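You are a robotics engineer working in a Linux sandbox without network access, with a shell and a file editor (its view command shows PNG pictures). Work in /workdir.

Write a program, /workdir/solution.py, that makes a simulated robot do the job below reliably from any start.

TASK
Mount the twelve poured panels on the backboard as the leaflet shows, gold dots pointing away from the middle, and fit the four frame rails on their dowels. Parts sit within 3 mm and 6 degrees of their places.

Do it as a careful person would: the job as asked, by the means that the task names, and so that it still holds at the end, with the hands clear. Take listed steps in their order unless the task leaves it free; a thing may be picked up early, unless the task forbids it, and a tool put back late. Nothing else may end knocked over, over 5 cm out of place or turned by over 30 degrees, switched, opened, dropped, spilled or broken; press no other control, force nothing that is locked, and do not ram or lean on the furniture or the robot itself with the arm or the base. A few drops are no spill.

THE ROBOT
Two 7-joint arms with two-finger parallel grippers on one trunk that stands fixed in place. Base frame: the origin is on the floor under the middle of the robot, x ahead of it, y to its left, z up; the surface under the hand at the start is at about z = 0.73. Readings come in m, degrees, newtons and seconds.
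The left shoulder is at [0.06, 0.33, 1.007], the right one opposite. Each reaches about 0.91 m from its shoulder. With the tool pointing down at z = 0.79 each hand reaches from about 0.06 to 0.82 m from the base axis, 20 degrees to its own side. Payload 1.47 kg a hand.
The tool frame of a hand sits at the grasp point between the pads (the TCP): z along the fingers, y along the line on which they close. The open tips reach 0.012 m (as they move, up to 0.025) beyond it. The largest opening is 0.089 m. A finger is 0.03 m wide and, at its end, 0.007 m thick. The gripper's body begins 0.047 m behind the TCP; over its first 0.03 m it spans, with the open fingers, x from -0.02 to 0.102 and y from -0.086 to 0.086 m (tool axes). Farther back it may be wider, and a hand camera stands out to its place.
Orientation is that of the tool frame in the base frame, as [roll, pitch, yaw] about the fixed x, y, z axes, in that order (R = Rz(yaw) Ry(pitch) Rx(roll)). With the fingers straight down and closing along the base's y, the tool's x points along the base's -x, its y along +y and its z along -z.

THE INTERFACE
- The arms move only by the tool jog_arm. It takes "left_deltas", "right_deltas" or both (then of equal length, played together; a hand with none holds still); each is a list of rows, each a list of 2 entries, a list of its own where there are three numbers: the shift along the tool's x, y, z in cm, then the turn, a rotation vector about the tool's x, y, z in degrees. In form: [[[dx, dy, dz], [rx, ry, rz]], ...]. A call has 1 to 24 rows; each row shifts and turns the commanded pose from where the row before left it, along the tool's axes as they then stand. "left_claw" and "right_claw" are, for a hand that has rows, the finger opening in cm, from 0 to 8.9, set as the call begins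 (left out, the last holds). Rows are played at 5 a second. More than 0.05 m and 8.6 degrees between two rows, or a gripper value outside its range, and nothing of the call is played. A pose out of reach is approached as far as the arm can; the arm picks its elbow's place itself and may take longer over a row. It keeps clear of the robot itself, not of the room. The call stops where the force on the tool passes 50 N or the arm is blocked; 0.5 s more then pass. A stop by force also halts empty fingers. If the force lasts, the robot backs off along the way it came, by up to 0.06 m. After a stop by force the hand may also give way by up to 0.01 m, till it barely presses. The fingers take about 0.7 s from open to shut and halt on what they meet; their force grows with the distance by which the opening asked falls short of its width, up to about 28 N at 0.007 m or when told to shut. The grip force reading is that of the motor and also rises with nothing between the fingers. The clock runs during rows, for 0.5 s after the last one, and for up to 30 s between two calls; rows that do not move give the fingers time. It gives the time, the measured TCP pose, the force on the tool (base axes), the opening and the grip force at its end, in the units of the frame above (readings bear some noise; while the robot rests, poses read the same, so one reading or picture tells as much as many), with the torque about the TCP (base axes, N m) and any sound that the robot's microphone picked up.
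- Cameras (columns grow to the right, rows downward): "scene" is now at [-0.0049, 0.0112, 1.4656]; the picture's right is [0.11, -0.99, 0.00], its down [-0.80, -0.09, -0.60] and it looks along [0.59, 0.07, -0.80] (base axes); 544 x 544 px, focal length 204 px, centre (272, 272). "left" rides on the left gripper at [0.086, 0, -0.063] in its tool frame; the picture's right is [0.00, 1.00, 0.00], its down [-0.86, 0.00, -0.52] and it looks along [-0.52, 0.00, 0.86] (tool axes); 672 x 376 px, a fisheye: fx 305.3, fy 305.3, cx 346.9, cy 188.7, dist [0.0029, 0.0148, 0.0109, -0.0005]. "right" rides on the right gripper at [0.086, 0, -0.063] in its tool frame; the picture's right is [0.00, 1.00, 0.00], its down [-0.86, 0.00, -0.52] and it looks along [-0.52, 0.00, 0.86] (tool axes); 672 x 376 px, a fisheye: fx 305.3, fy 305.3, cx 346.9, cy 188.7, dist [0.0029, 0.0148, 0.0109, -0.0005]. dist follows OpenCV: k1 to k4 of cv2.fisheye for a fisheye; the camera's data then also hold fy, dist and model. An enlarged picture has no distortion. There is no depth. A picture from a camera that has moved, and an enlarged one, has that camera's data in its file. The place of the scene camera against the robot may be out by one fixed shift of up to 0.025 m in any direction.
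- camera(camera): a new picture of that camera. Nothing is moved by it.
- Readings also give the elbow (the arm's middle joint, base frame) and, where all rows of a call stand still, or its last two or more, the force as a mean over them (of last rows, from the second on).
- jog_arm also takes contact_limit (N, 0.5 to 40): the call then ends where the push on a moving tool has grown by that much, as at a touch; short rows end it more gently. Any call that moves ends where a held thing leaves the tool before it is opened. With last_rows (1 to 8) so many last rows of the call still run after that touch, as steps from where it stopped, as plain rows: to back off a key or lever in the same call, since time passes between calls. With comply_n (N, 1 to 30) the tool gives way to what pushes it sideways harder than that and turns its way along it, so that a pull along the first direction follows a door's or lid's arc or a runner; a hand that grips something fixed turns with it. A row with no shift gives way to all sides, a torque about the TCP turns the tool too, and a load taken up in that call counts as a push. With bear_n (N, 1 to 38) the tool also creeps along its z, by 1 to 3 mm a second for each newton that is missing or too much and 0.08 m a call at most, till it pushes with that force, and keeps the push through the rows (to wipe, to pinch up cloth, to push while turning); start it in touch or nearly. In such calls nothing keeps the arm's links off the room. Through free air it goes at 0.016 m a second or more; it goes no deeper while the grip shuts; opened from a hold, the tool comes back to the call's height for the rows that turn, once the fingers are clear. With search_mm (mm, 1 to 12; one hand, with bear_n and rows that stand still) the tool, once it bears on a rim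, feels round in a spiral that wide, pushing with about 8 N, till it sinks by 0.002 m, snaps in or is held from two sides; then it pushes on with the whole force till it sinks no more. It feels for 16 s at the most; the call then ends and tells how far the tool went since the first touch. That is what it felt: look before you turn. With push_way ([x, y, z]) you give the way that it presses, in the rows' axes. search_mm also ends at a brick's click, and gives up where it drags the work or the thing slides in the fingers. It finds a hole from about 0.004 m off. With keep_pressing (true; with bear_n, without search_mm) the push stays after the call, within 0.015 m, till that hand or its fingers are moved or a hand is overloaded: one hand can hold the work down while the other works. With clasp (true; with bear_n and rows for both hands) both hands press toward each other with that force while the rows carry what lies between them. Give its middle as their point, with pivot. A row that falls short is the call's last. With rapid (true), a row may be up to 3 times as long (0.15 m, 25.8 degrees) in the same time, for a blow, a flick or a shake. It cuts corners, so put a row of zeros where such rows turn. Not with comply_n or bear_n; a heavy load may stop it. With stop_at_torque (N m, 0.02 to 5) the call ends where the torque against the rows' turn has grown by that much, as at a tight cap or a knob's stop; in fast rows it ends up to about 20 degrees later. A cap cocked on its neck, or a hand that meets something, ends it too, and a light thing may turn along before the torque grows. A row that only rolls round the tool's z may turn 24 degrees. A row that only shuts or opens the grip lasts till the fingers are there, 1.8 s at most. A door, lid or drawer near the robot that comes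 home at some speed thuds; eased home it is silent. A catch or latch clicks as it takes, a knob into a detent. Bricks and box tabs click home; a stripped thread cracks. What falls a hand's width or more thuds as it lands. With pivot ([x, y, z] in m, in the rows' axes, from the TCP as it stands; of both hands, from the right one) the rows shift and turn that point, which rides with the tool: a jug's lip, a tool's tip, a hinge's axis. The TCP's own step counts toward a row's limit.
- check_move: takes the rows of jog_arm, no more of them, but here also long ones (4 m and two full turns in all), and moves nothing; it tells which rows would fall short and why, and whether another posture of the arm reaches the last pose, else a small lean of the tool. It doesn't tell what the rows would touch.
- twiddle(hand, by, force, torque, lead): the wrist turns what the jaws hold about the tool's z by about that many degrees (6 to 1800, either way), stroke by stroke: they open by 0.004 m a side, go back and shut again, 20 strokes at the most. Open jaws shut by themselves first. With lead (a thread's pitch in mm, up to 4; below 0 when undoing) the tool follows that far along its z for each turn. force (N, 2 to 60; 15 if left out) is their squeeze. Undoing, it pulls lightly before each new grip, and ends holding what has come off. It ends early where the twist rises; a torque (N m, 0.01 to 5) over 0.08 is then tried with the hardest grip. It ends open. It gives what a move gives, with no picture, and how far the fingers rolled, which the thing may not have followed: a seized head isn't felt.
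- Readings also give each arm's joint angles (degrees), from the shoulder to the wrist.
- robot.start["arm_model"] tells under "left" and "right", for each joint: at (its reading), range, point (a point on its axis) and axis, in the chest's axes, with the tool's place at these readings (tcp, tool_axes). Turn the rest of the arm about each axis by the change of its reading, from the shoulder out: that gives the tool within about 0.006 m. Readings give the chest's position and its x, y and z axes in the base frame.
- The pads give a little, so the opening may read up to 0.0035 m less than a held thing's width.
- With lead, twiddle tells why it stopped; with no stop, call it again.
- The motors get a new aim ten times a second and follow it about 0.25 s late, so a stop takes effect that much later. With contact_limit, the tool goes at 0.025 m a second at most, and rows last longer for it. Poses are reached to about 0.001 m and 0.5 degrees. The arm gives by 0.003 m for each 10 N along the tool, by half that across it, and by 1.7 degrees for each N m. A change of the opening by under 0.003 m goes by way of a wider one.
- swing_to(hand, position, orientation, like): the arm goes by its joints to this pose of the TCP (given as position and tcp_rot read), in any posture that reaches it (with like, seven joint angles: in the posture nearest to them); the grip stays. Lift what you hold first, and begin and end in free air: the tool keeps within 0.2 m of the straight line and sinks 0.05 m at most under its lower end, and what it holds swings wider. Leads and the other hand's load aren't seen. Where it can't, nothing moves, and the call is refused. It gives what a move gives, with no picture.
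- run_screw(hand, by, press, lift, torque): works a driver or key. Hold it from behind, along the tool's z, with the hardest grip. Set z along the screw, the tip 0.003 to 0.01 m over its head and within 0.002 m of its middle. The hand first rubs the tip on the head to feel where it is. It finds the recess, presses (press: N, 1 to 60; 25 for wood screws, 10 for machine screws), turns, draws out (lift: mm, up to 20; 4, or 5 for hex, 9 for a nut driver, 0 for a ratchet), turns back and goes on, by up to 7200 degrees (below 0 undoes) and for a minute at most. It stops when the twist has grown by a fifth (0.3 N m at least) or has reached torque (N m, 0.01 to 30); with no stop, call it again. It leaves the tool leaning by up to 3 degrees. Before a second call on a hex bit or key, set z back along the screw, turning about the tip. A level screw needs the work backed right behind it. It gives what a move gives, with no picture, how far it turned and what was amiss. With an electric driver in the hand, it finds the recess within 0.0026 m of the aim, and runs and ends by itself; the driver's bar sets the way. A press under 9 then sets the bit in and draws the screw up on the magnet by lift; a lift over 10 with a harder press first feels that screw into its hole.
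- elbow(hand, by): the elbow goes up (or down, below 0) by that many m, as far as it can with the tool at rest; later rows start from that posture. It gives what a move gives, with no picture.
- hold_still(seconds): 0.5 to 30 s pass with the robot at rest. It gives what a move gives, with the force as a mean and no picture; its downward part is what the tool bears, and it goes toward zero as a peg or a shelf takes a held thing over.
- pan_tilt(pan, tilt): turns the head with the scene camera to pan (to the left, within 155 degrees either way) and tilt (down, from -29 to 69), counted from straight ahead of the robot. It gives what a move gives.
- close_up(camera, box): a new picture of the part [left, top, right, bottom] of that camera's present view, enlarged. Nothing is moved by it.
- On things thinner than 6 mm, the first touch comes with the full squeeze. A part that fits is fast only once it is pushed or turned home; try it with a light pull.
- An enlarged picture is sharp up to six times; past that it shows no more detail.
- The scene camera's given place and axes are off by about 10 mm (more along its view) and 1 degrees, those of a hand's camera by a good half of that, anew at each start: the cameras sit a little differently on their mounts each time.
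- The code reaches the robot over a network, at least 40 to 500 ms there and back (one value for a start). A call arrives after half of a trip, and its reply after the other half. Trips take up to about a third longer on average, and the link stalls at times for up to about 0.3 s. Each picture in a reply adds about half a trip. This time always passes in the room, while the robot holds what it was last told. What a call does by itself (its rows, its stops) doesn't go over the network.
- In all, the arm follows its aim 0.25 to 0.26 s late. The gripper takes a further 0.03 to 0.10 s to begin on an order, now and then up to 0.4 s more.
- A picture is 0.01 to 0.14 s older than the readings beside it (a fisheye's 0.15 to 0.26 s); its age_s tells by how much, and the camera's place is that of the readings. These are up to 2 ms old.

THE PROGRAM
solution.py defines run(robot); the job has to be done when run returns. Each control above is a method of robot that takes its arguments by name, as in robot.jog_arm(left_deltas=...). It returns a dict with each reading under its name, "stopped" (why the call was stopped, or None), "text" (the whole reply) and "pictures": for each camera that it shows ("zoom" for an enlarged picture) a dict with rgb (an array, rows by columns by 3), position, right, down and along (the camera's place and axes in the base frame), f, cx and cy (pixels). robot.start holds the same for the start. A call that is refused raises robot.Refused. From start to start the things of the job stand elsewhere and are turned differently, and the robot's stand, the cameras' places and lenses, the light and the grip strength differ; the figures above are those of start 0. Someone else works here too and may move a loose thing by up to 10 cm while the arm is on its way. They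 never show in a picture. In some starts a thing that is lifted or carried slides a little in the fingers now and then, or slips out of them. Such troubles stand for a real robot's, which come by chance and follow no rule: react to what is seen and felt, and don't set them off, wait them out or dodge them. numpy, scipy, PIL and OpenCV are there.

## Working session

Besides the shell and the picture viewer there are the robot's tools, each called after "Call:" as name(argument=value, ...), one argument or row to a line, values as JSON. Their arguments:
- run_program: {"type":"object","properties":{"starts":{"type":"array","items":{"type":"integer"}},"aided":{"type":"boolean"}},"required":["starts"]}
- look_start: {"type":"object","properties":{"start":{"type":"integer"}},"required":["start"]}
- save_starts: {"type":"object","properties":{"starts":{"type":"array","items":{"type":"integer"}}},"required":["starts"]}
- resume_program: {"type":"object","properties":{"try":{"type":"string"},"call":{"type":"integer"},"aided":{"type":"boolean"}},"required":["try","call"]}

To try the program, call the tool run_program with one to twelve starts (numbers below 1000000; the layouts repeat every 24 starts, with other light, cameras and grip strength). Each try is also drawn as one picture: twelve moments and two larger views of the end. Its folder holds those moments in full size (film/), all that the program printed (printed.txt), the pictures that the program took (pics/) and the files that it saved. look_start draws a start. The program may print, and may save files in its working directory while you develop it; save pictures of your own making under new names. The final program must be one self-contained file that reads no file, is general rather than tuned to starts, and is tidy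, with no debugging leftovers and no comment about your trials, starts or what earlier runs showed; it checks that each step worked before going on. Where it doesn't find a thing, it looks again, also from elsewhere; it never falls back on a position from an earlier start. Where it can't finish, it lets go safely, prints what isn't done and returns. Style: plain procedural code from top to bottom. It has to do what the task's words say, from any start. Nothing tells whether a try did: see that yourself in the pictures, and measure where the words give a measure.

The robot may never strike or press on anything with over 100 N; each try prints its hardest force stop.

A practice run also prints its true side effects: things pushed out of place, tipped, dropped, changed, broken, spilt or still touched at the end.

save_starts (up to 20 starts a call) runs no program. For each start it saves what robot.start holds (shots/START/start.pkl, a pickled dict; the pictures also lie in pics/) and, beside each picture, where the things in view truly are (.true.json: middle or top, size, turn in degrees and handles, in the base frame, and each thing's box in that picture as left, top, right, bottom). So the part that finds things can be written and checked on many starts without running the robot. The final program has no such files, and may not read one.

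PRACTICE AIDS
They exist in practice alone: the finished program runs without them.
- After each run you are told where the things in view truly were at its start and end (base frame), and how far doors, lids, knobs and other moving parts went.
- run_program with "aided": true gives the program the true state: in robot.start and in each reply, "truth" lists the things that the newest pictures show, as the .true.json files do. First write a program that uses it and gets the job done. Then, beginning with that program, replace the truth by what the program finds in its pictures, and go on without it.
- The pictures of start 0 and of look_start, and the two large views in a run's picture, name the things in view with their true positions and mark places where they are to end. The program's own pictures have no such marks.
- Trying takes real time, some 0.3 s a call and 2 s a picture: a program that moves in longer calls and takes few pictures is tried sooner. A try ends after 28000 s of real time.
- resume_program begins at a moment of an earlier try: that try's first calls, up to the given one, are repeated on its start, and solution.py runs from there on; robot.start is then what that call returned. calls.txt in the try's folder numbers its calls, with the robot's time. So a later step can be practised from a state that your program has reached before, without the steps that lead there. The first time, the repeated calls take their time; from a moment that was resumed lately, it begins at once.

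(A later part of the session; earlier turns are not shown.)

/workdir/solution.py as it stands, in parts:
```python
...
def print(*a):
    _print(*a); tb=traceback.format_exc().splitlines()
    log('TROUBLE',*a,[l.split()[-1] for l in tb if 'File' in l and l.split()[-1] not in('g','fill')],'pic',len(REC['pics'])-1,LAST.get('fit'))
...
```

Call:
run_program(
  starts=[209,233,208,213,215,219],
  aided=true,
)

```text
start 209: the program ran to its end; ended at 1481 s after 919 calls; force stops 0; side effects: none; picture: runs/025_start209/film.png
truly, at the start (base frame, m): purple poured panel middle [0.577, -0.256, 0.749], turned 176.0 degrees; blue poured panel middle [0.797, 0.412, 0.744], turned -33.0 degrees; teal poured panel middle [0.63, -0.347, 0.747], turned 17.0 degrees; green poured panel middle [0.752, 0.53, 0.749], turned 154.0 degrees; pink poured panel middle [0.522, -0.333, 0.749], turned -143.0 degrees; black poured panel middle [0.53, 0.365, 0.749], turned -87.0 degrees; white poured panel middle [0.703, -0.275, 0.749], turned -97.0 degrees; yellow poured panel middle [0.618, 0.512, 0.749], turned 126.0 degrees; red poured panel middle [0.65, 0.351, 0.749], turned 5.0 degrees; orange poured panel middle [0.753, -0.156, 0.749], turned -103.0 degrees; brown poured panel middle [0.529, 0.495, 0.749], turned -156.0 degrees; grey poured panel middle [0.549, -0.175, 0.749], turned 3.0 degrees; long frame rail middle [0.412, 0.351, 0.739], turned 89.0 degrees; long frame rail middle [0.46, -0.065, 0.755], turned -90.0 degrees; short frame rail middle [0.626, 0.273, 0.755], turned -179.0 degrees; short frame rail middle [0.63, -0.1, 0.755], turned 0.0 degrees
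truly, at the end (base frame, m): purple poured panel middle [0.71, 0.196, 0.759], turned -91.0 degrees; blue poured panel middle [0.71, 0.132, 0.759], turned -90.0 degrees; teal poured panel middle [0.71, 0.068, 0.759], turned -90.0 degrees; green poured panel middle [0.71, 0.004, 0.759], turned -90.0 degrees; pink poured panel middle [0.647, 0.196, 0.759], turned -90.0 degrees; black poured panel middle [0.646, 0.132, 0.759], turned -90.0 degrees; white poured panel middle [0.646, 0.068, 0.759], turned -90.0 degrees; yellow poured panel middle [0.645, 0.004, 0.759], turned -90.0 degrees; red poured panel middle [0.582, 0.196, 0.759], turned -90.0 degrees; orange poured panel middle [0.582, 0.133, 0.759], turned -90.0 degrees; brown poured panel middle [0.581, 0.069, 0.759], turned -90.0 degrees; grey poured panel middle [0.581, 0.004, 0.759], turned -90.0 degrees; long frame rail middle [0.538, 0.101, 0.765], turned -90.0 degrees; long frame rail middle [0.754, 0.1, 0.765], turned 90.0 degrees; short frame rail middle [0.647, 0.24, 0.765], turned 180.0 degrees; short frame rail middle [0.646, -0.04, 0.765], turned 0.0 degrees
panel 4 of row 1: it can't be set down as it is held
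The panels and the rails are in their places.

start 233: the program ran to its end; ended at 1756 s after 966 calls; force stops 0; side effects: none; picture: runs/025_start233/film.png
truly, at the start (base frame, m): purple poured panel middle [0.577, -0.256, 0.749], turned 176.0 degrees; blue poured panel middle [0.797, 0.412, 0.744], turned -33.0 degrees; teal poured panel middle [0.631, -0.347, 0.747], turned 17.0 degrees; green poured panel middle [0.752, 0.53, 0.749], turned 154.0 degrees; pink poured panel middle [0.522, -0.333, 0.749], turned -143.0 degrees; black poured panel middle [0.53, 0.365, 0.749], turned -87.0 degrees; white poured panel middle [0.703, -0.275, 0.749], turned -97.0 degrees; yellow poured panel middle [0.618, 0.512, 0.749], turned 126.0 degrees; red poured panel middle [0.65, 0.351, 0.749], turned 5.0 degrees; orange poured panel middle [0.753, -0.156, 0.749], turned -103.0 degrees; brown poured panel middle [0.529, 0.495, 0.749], turned -156.0 degrees; grey poured panel middle [0.549, -0.175, 0.749], turned 3.0 degrees; long frame rail middle [0.411, 0.351, 0.739], turned 89.0 degrees; long frame rail middle [0.46, -0.065, 0.755], turned -90.0 degrees; short frame rail middle [0.626, 0.273, 0.755], turned -179.0 degrees; short frame rail middle [0.63, -0.1, 0.755], turned 0.0 degrees
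truly, at the end (base frame, m): purple poured panel middle [0.71, 0.196, 0.759], turned -91.0 degrees; blue poured panel middle [0.71, 0.132, 0.759], turned -90.0 degrees; teal poured panel middle [0.71, 0.068, 0.759], turned -90.0 degrees; green poured panel middle [0.71, 0.004, 0.759], turned -90.0 degrees; pink poured panel middle [0.646, 0.196, 0.759], turned -91.0 degrees; black poured panel middle [0.646, 0.132, 0.759], turned -90.0 degrees; white poured panel middle [0.646, 0.068, 0.759], turned -90.0 degrees; yellow poured panel middle [0.646, 0.004, 0.759], turned -90.0 degrees; red poured panel middle [0.582, 0.196, 0.759], turned -90.0 degrees; orange poured panel middle [0.582, 0.132, 0.759], turned -90.0 degrees; brown poured panel middle [0.582, 0.068, 0.759], turned -90.0 degrees; grey poured panel middle [0.582, 0.003, 0.759], turned -90.0 degrees; long frame rail middle [0.538, 0.099, 0.765], turned 90.0 degrees; long frame rail middle [0.754, 0.1, 0.765], turned 90.0 degrees; short frame rail middle [0.646, 0.24, 0.765], turned 180.0 degrees; short frame rail middle [0.647, -0.04, 0.765], turned 0.0 degrees
panel 3 of row 1: it can't be set down as it is held
panel 4 of row 3: it isn't where it was
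The panels and the rails are in their places.

start 208: the program ran to its end; ended at 1285 s after 807 calls; force stops 0; side effects: none; picture: runs/025_start208/film.png
truly, at the start (base frame, m): purple poured panel middle [0.649, -0.175, 0.744], turned 124.0 degrees; blue poured panel middle [0.505, 0.532, 0.749], turned -66.0 degrees; teal poured panel middle [0.542, -0.35, 0.746], turned 162.0 degrees; green poured panel middle [0.383, 0.55, 0.747], turned 32.0 degrees; pink poured panel middle [0.379, -0.319, 0.749], turned -34.0 degrees; black poured panel middle [0.367, 0.41, 0.749], turned -91.0 degrees; white poured panel middle [0.291, -0.291, 0.749], turned 49.0 degrees; yellow poured panel middle [0.516, 0.443, 0.749], turned 1.0 degrees; red poured panel middle [0.465, 0.365, 0.749], turned -94.0 degrees; orange poured panel middle [0.459, -0.17, 0.749], turned 19.0 degrees; brown poured panel middle [0.629, 0.437, 0.747], turned 29.0 degrees; grey poured panel middle [0.559, -0.238, 0.749], turned 29.0 degrees; long frame rail middle [0.31, 0.265, 0.755], turned -90.0 degrees; long frame rail middle [0.31, -0.065, 0.755], turned -90.0 degrees; short frame rail middle [0.48, 0.3, 0.755], turned 0.0 degrees; short frame rail middle [0.536, -0.091, 0.755], turned 175.0 degrees
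truly, at the end (base frame, m): purple poured panel middle [0.56, 0.196, 0.759], turned -90.0 degrees; blue poured panel middle [0.56, 0.132, 0.759], turned -90.0 degrees; teal poured panel middle [0.56, 0.068, 0.759], turned -90.0 degrees; green poured panel middle [0.56, 0.004, 0.759], turned -90.0 degrees; pink poured panel middle [0.496, 0.196, 0.759], turned -90.0 degrees; black poured panel middle [0.496, 0.132, 0.759], turned -90.0 degrees; white poured panel middle [0.496, 0.068, 0.759], turned -90.0 degrees; yellow poured panel middle [0.496, 0.004, 0.759], turned -90.0 degrees; red poured panel middle [0.432, 0.196, 0.759], turned -90.0 degrees; orange poured panel middle [0.432, 0.132, 0.759], turned -90.0 degrees; brown poured panel middle [0.432, 0.068, 0.759], turned -90.0 degrees; grey poured panel middle [0.432, 0.004, 0.759], turned -90.0 degrees; long frame rail middle [0.604, 0.1, 0.765], turned -90.0 degrees; long frame rail middle [0.388, 0.1, 0.765], turned -90.0 degrees; short frame rail middle [0.496, -0.04, 0.765], turned 0.0 degrees; short frame rail middle [0.496, 0.24, 0.765], turned 0.0 degrees
panel 3 of row 1: it has slipped out
the right rail: it isn't where it was
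The panels and the rails are in their places.

start 213: the program ran to its end; ended at 1201 s after 847 calls; force stops 0; side effects: none; picture: runs/025_start213/film.png
truly, at the start (base frame, m): purple poured panel middle [0.507, -0.284, 0.749], turned 99.0 degrees; blue poured panel middle [0.475, 0.569, 0.749], turned -176.0 degrees; teal poured panel middle [0.646, -0.198, 0.749], turned 100.0 degrees; green poured panel middle [0.726, 0.421, 0.747], turned -15.0 degrees; pink poured panel middle [0.688, -0.276, 0.749], turned 83.0 degrees; black poured panel middle [0.591, 0.599, 0.747], turned -103.0 degrees; white poured panel middle [0.402, -0.258, 0.749], turned 33.0 degrees; yellow poured panel middle [0.694, 0.542, 0.749], turned 39.0 degrees; red poured panel middle [0.577, 0.412, 0.749], turned -177.0 degrees; orange poured panel middle [0.615, -0.108, 0.749], turned -5.0 degrees; brown poured panel middle [0.389, 0.54, 0.749], turned 138.0 degrees; grey poured panel middle [0.48, -0.115, 0.749], turned -177.0 degrees; long frame rail middle [0.41, 0.315, 0.755], turned -90.0 degrees; long frame rail middle [0.41, -0.015, 0.755], turned -90.0 degrees; short frame rail middle [0.58, 0.35, 0.755], turned 0.0 degrees; short frame rail middle [0.58, -0.05, 0.755], turned 0.0 degrees
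truly, at the end (base frame, m): purple poured panel middle [0.66, 0.246, 0.759], turned -89.0 degrees; blue poured panel middle [0.66, 0.183, 0.759], turned -90.0 degrees; teal poured panel middle [0.66, 0.118, 0.759], turned -90.0 degrees; green poured panel middle [0.66, 0.055, 0.759], turned -90.0 degrees; pink poured panel middle [0.596, 0.247, 0.759], turned -90.0 degrees; black poured panel middle [0.596, 0.183, 0.759], turned -90.0 degrees; white poured panel middle [0.596, 0.119, 0.759], turned -90.0 degrees; yellow poured panel middle [0.596, 0.054, 0.759], turned -90.0 degrees; red poured panel middle [0.532, 0.247, 0.759], turned -90.0 degrees; orange poured panel middle [0.532, 0.182, 0.759], turned -90.0 degrees; brown poured panel middle [0.532, 0.119, 0.759], turned -90.0 degrees; grey poured panel middle [0.532, 0.054, 0.759], turned -90.0 degrees; long frame rail middle [0.488, 0.151, 0.765], turned -90.0 degrees; long frame rail middle [0.704, 0.15, 0.765], turned 90.0 degrees; short frame rail middle [0.596, 0.29, 0.765], turned 0.0 degrees; short frame rail middle [0.596, 0.01, 0.765], turned 180.0 degrees
The panels and the rails are in their places.

start 215: the program ran to its end; ended at 1304 s after 894 calls; force stops 0; side effects: none; picture: runs/025_start215/film.png
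truly, at the start (base frame, m): purple poured panel middle [0.615, -0.265, 0.749], turned -94.0 degrees; blue poured panel middle [0.774, 0.336, 0.748], turned 174.0 degrees; teal poured panel middle [0.744, -0.248, 0.749], turned -95.0 degrees; green poured panel middle [0.698, 0.299, 0.749], turned 72.0 degrees; pink poured panel middle [0.616, -0.337, 0.749], turned -92.0 degrees; black poured panel middle [0.483, 0.365, 0.749], turned -109.0 degrees; white poured panel middle [0.668, -0.423, 0.749], turned 102.0 degrees; yellow poured panel middle [0.782, 0.404, 0.746], turned 83.0 degrees; red poured panel middle [0.573, 0.261, 0.749], turned -2.0 degrees; orange poured panel middle [0.752, -0.335, 0.749], turned 63.0 degrees; brown poured panel middle [0.692, 0.437, 0.749], turned 32.0 degrees; grey poured panel middle [0.53, -0.265, 0.749], turned -177.0 degrees; long frame rail middle [0.46, 0.165, 0.755], turned -90.0 degrees; long frame rail middle [0.436, -0.193, 0.755], turned 85.0 degrees; short frame rail middle [0.63, 0.2, 0.755], turned 0.0 degrees; short frame rail middle [0.585, -0.189, 0.755], turned -9.0 degrees
truly, at the end (base frame, m): purple poured panel middle [0.708, 0.096, 0.759], turned -90.0 degrees; blue poured panel middle [0.709, 0.032, 0.759], turned -90.0 degrees; teal poured panel middle [0.71, -0.032, 0.759], turned -90.0 degrees; green poured panel middle [0.71, -0.096, 0.759], turned -90.0 degrees; pink poured panel middle [0.645, 0.095, 0.759], turned -90.0 degrees; black poured panel middle [0.645, 0.031, 0.759], turned -90.0 degrees; white poured panel middle [0.646, -0.032, 0.759], turned -90.0 degrees; yellow poured panel middle [0.646, -0.097, 0.759], turned -90.0 degrees; red poured panel middle [0.581, 0.095, 0.759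], turned -89.0 degrees; orange poured panel middle [0.581, 0.032, 0.759], turned -90.0 degrees; brown poured panel middle [0.581, -0.032, 0.759], turned -90.0 degrees; grey poured panel middle [0.582, -0.096, 0.759], turned -90.0 degrees; long frame rail middle [0.537, -0.001, 0.765], turned -90.0 degrees; long frame rail middle [0.753, 0.001, 0.765], turned 90.0 degrees; short frame rail middle [0.645, 0.139, 0.765], turned 0.0 degrees; short frame rail middle [0.646, -0.14, 0.765], turned 0.0 degrees
panel 2 of row 1: the fingers didn't close on it
The panels and the rails are in their places.

start 219: the program ran to its end; ended at 1295 s after 828 calls; force stops 0; side effects: none; picture: runs/025_start219/film.png
truly, at the start (base frame, m): purple poured panel middle [0.547, -0.38, 0.749], turned -77.0 degrees; blue poured panel middle [0.6, 0.315, 0.749], turned 2.0 degrees; teal poured panel middle [0.377, -0.375, 0.749], turned -101.0 degrees; green poured panel middle [0.701, 0.35, 0.744], turned 143.0 degrees; pink poured panel middle [0.631, -0.216, 0.749], turned 146.0 degrees; black poured panel middle [0.336, 0.433, 0.749], turned -24.0 degrees; white poured panel middle [0.652, -0.381, 0.749], turned 11.0 degrees; yellow poured panel middle [0.595, 0.444, 0.749], turned -84.0 degrees; red poured panel middle [0.413, 0.395, 0.749], turned -90.0 degrees; orange poured panel middle [0.7, -0.302, 0.744], turned 31.0 degrees; brown poured panel middle [0.464, 0.499, 0.747], turned -166.0 degrees; grey poured panel middle [0.514, -0.3, 0.749], turned -14.0 degrees; long frame rail middle [0.36, 0.215, 0.755], turned -90.0 degrees; long frame rail middle [0.36, -0.115, 0.755], turned -90.0 degrees; short frame rail middle [0.53, 0.25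, 0.755], turned 0.0 degrees; short frame rail middle [0.482, -0.174, 0.755], turned -6.0 degrees
truly, at the end (base frame, m): purple poured panel middle [0.61, 0.145, 0.759], turned -90.0 degrees; blue poured panel middle [0.61, 0.082, 0.759], turned -90.0 degrees; teal poured panel middle [0.609, 0.017, 0.759], turned -90.0 degrees; green poured panel middle [0.609, -0.046, 0.759], turned -90.0 degrees; pink poured panel middle [0.546, 0.146, 0.759], turned -90.0 degrees; black poured panel middle [0.545, 0.082, 0.759], turned -90.0 degrees; white poured panel middle [0.545, 0.018, 0.759], turned -90.0 degrees; yellow poured panel middle [0.545, -0.047, 0.759], turned -90.0 degrees; red poured panel middle [0.481, 0.146, 0.759], turned -90.0 degrees; orange poured panel middle [0.481, 0.082, 0.759], turned -90.0 degrees; brown poured panel middle [0.481, 0.018, 0.759], turned -90.0 degrees; grey poured panel middle [0.481, -0.046, 0.759], turned -90.0 degrees; long frame rail middle [0.653, 0.049, 0.765], turned 90.0 degrees; long frame rail middle [0.437, 0.05, 0.765], turned -90.0 degrees; short frame rail middle [0.546, 0.19, 0.765], turned 180.0 degrees; short frame rail middle [0.545, -0.09, 0.765], turned 0.0 degrees
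panel 1 of row 2: the fingers didn't close on it
The panels and the rails are in their places.
```

```bash
cd /workdir && for r in 209 233 208 213 215 219; do echo == $r; grep -E "FORCED|leeway|DONE the|END|TROUBLE" runs/025_start$r/log.txt | sed 's/\.0\b//g; s/, /,/g; s/  */ /g' | cut -c1-130; done; for r in 209 233; do grep -B7 "can't be set down" runs/025_start$r/log.txt | sed 's/\.0\b//g; s/, /,/g; s/  */ /g' | cut -c1-190; done
```

```text
== 209
 371 TROUBLE panel 4 of row 1: it can't be set down as it is held ['advance','seat','carry'] pic 36 None
 1006 leeway the far rail [0,0,0]
 1059 DONE the far rail ['[-0.3,-0.5,0.3,0.1,-0,179.8]']
 1090 leeway the left rail [-3,-3,-3]
 1137 DONE the left rail ['[1.6,-0.1,0.2,0,0.1,-0.2]']
 1191 leeway the right rail [-3,-3,-3]
 1256 DONE the right rail ['[0.5,-0,0.3,-0,-0,-0.2]']
 1382 leeway the near rail [-3,-3,-3]
 1433 DONE the near rail ['[0.4,-1,0.3,0.1,-0,179.7]']
 1481 TROUBLE The panels and the rails are in their places. [] pic 129 None
 1481 END real 2324 MB 287 pics 130
== 233
 399 TROUBLE panel 3 of row 1: it can't be set down as it is held ['advance','seat','carry'] pic 39 None
 1036 TROUBLE panel 4 of row 3: it isn't where it was ['advance','come_to','see_again'] pic 89 [0,0.1]
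 1201 leeway the far rail [0,0,0]
 1261 DONE the far rail ['[0.2,-0.7,-0.6,0,0,-179.9]']
 1298 leeway the left rail [-3,-3,-3]
 1351 DONE the left rail ['[0.5,-0.2,-0.7,0,-0,0]']
 1412 leeway the right rail [-3,-3,-3]
 1485 DONE the right rail ['[0.1,-0,-0.6,0,-0.1,0.1]']
 1640 leeway the near rail [-3,-3,-3]
 1702 DONE the near rail ['[-0.4,-1.2,-0.6,-0,0,0.1]']
 1756 TROUBLE The panels and the rails are in their places. [] pic 139 None
 1756 END real 2581 MB 299 pics 140
== 208
 100 FORCED ORDER
 303 TROUBLE panel 3 of row 1: it has slipped out ['advance','seat','check_load'] pic 32 None
 875 leeway the far rail [0,0,0]
 930 DONE the far rail ['[0.2,0.2,-0.2,0,0,-0.1]']
 969 leeway the near rail [0,0,0]
 1027 DONE the near rail ['[0.8,-0.1,-0.4,-0,-0.1,-0.1]']
 1076 leeway the left rail [0,-1,1]
 1130 DONE the left rail ['[0.1,-0.1,-0.2,-0,-0,-0.1]']
 1142 TROUBLE the right rail: it isn't where it was ['advance','measure_rail'] pic 108 [0,0,0,0,0,0]
 1184 leeway the right rail [0,-1,1]
 1240 DONE the right rail ['[0.4,-0.2,-0.3,-0,-0.1,-0.1]']
 1284 TROUBLE The panels and the rails are in their places. [] pic 120 None
 1284 END real 2119 MB 275 pics 121
== 213
 104 FORCED ORDER
 860 leeway the far rail [0,0,0]
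 910 DONE the far rail ['[0.3,-0.3,0.5,-0.1,-0,-180]']
 939 leeway the near rail [0,0,0]
 985 DONE the near rail ['[0.5,-0.9,0.5,0,-0.1,0]']
 1015 leeway the left rail [0,-1,1]
 1062 DONE the left rail ['[0.9,0.2,0.5,0,-0,0]']
 1110 leeway the right rail [0,-1,1]
 1161 DONE the right rail ['[1.1,0.3,0.5,0.1,0,-179.9]']
 1201 TROUBLE The panels and the rails are in their places. [] pic 127 None
 1201 END real 2020 MB 284 pics 128
== 215
 86 FORCED ORDER
 218 TROUBLE panel 2 of row 1: the fingers didn't close on it ['advance','pick_up','close_on'] pic 26 None
 934 leeway the far rail [0,0,0]
 998 DONE the far rail ['[0.4,-0.5,0,0,0,-0]']
 1035 leeway the near rail [0,0,0]
 1080 DONE the near rail ['[0.9,-0.8,-0.1,0,0.1,-0.1]']
 1110 leeway the left rail [0,-1,1]
 1170 DONE the left rail ['[-0.2,-0.4,-0.2,0,-0,0.2]']
 1209 leeway the right rail [0,-1,1]
 1250 DONE the right rail ['[0.3,-0.2,-0.3,-0.1,-0,-179.8]']
 1304 TROUBLE The panels and the rails are in their places. [] pic 129 None
 1304 END real 2122 MB 291 pics 130
== 219
 95 FORCED ORDER
 404 TROUBLE panel 1 of row 2: the fingers didn't close on it ['advance','pick_up','close_on'] pic 40 None
 905 leeway the far rail [0,0,0]
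 963 DONE the far rail ['[0,-0.7,-0.5,-0,0,180]']
 1014 leeway the near rail [0,0,0]
 1060 DONE the near rail ['[-0,-0.8,-0.4,-0,0,0]']
 1091 leeway the left rail [0,-1,1]
 1152 DONE the left rail ['[-0.4,0.3,-0.5,-0,-0,179.9]']
 1190 leeway the right rail [0,-1,1]
 1247 DONE the right rail ['[-0.3,0,-0.6,0.1,0,-180]']
 1295 TROUBLE The panels and the rails are in their places. [] pic 129 None
 1295 END real 2119 MB 286 pics 130
 331 short [0.8,0.5,-0.3,0.6,-0.1,0.1]
 331 short [0.8,0.5,-0.3,0.6,-0.1,0.1]
 338 see 34 [0.5,1,0.8,-0.1,-0,0.2] [0.8,1]
 338 DONE panel 3 of row 1 ['[0.5,1,0.8,-0.1,-0,0.2]']
 338 PLAN panel 4 of row 1 [752.3,530.1,748.8,0.1,0,-116.4] left cost 4.1 lean -10 off [-3.2,-1.3,22.7] roll 8 open 0.066 mount slant 0 0s
 358 see 35 [0.4,0.1,-0.3,-0.1,-0.1,0.2] [0.9,1]
 371 load 36 [-0.7,1,-0.2,1,-0.5,-0.6] [0.8,1] 0.0507
 371 TROUBLE panel 4 of row 1: it can't be set down as it is held ['advance','seat','carry'] pic 36 None
 355 short [0.7,0.4,-1.8,-0.2,0.3,-0.1]
 355 short [0.7,0.4,-1.8,-0.2,0.3,-0.1]
 363 see 37 [0.5,0.2,0.1,-0,0.1,0.4] [0.6,0.9]
 363 DONE panel 2 of row 1 ['[0.5,0.2,0.1,-0,0.1,0.4]']
 363 PLAN panel 3 of row 1 [630.2,-346.4,750.2,13,-17.5,106.9] right cost 2.4 lean 20 off [-0,-9.6,21.4] roll 0 open 0.064 mount slant 0 0s
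 384 see 38 [-1.6,0.7,-0.8,-3.2,1.4,-0.2] [0.9,0.9]
 399 load 39 [-3.2,0.2,2.6,0.1,4.1,-0.1] [0.7,0.9] 0.0501
 399 TROUBLE panel 3 of row 1: it can't be set down as it is held ['advance','seat','carry'] pic 39 None
```

```bash
cd /workdir && cat src/p*.py > solution.py && cp solution.py final_b.py && cp -r src src_v6 && python -c "import solution; print('imports')" && diff final_a.py solution.py; grep -n -i -E "open\(|pickle|truth|imwrite|debug|TODO" solution.py
```

```text
imports
1580c1580
<         seat(hand, goal, np.zeros(3))
---
>         seat(hand, goal, np.zeros((3, 3)))
1615,1616c1615,1616
< def seat(hand, goal, aside):
<     """Sets the held part on its pegs, coming down a little aside of them."""
---
> def seat(hand, goal, asides):
>     """Sets the held part on its pegs; at each attempt it comes down aside of them by the next of these shifts."""
1619,1620c1619,1620
<     carry(hand, shift(*aside) @ goal)
<     for attempt in range(3):
---
>     carry(hand, shift(*asides[0]) @ goal)
>     for attempt, aside in enumerate(asides):
1633c1633
<         glide(hand, above(shift(*aside) @ goal @ inv(check_load(hand)), goal, part))
---
>         glide(hand, above(shift(*asides[(attempt + 1) % len(asides)]) @ goal @ inv(check_load(hand)), goal, part))
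1715c1715,1718
<     """The places in the order of the work, each with the parts that suit it."""
---
>     """The places in the order of the work, each with the parts that suit it and the places that it waits for.
> 
>     The near rail waits for the short ones, which would have next to no play between two long ones.
>     """
1718c1721
<                "aside": np.zeros(3)} for panel, cell in zip(state["parts"], CELLS)]
---
>                "after": []} for panel, cell in zip(state["parts"], CELLS)]
1723c1726
<                        "aside": -0.003 * (x <= 0) * board[:3, 0]})
---
>                        "after": places[-2:] if name == "near" else []})
1742a1746,1756
> def leeways(place):
>     """Shifts, one for each attempt, by which a part comes down clear of the rails that it is to butt against."""
>     outline = apply(place["pose"], surface(place["parts"][0]["half"], 0.01))
>     mounted = [(other["pose"], other["parts"][0]["half"]) for other in state["places"] if is_filled(other)]
>     ahead = state["board"][:3, 0]
>     for aside in np.outer((0, -0.003, 0.003), ahead):
>         if gap(outline + aside, mounted) > 0.002:
>             return [aside] * 3
>     return np.outer((0, -0.001, 0.001), ahead)
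> 
> 
1787c1801
<         seat(hand, plan["goal"], place["aside"])
---
>         seat(hand, plan["goal"], leeways(place))
1797,1799c1811,1813
<     """About how hard it is to bring a part to a place."""
<     if apart(part["pose"], place["pose"])[0] < 0.03:
<         return 0
---
>     """About how hard it is to bring a part to a place; below 0 for one so close that another would hem it in."""
>     if gap(apply(place["pose"], surface(part["half"], 0.01)), [(part["pose"], part["half"])]) < 0.022:
>         return apart(part["pose"], place["pose"])[0] - 1
1867c1881,1882
<             fill(place)
---
>             if not checks_left or all(is_filled(other) for other in place["after"]):
>                 fill(place)
```

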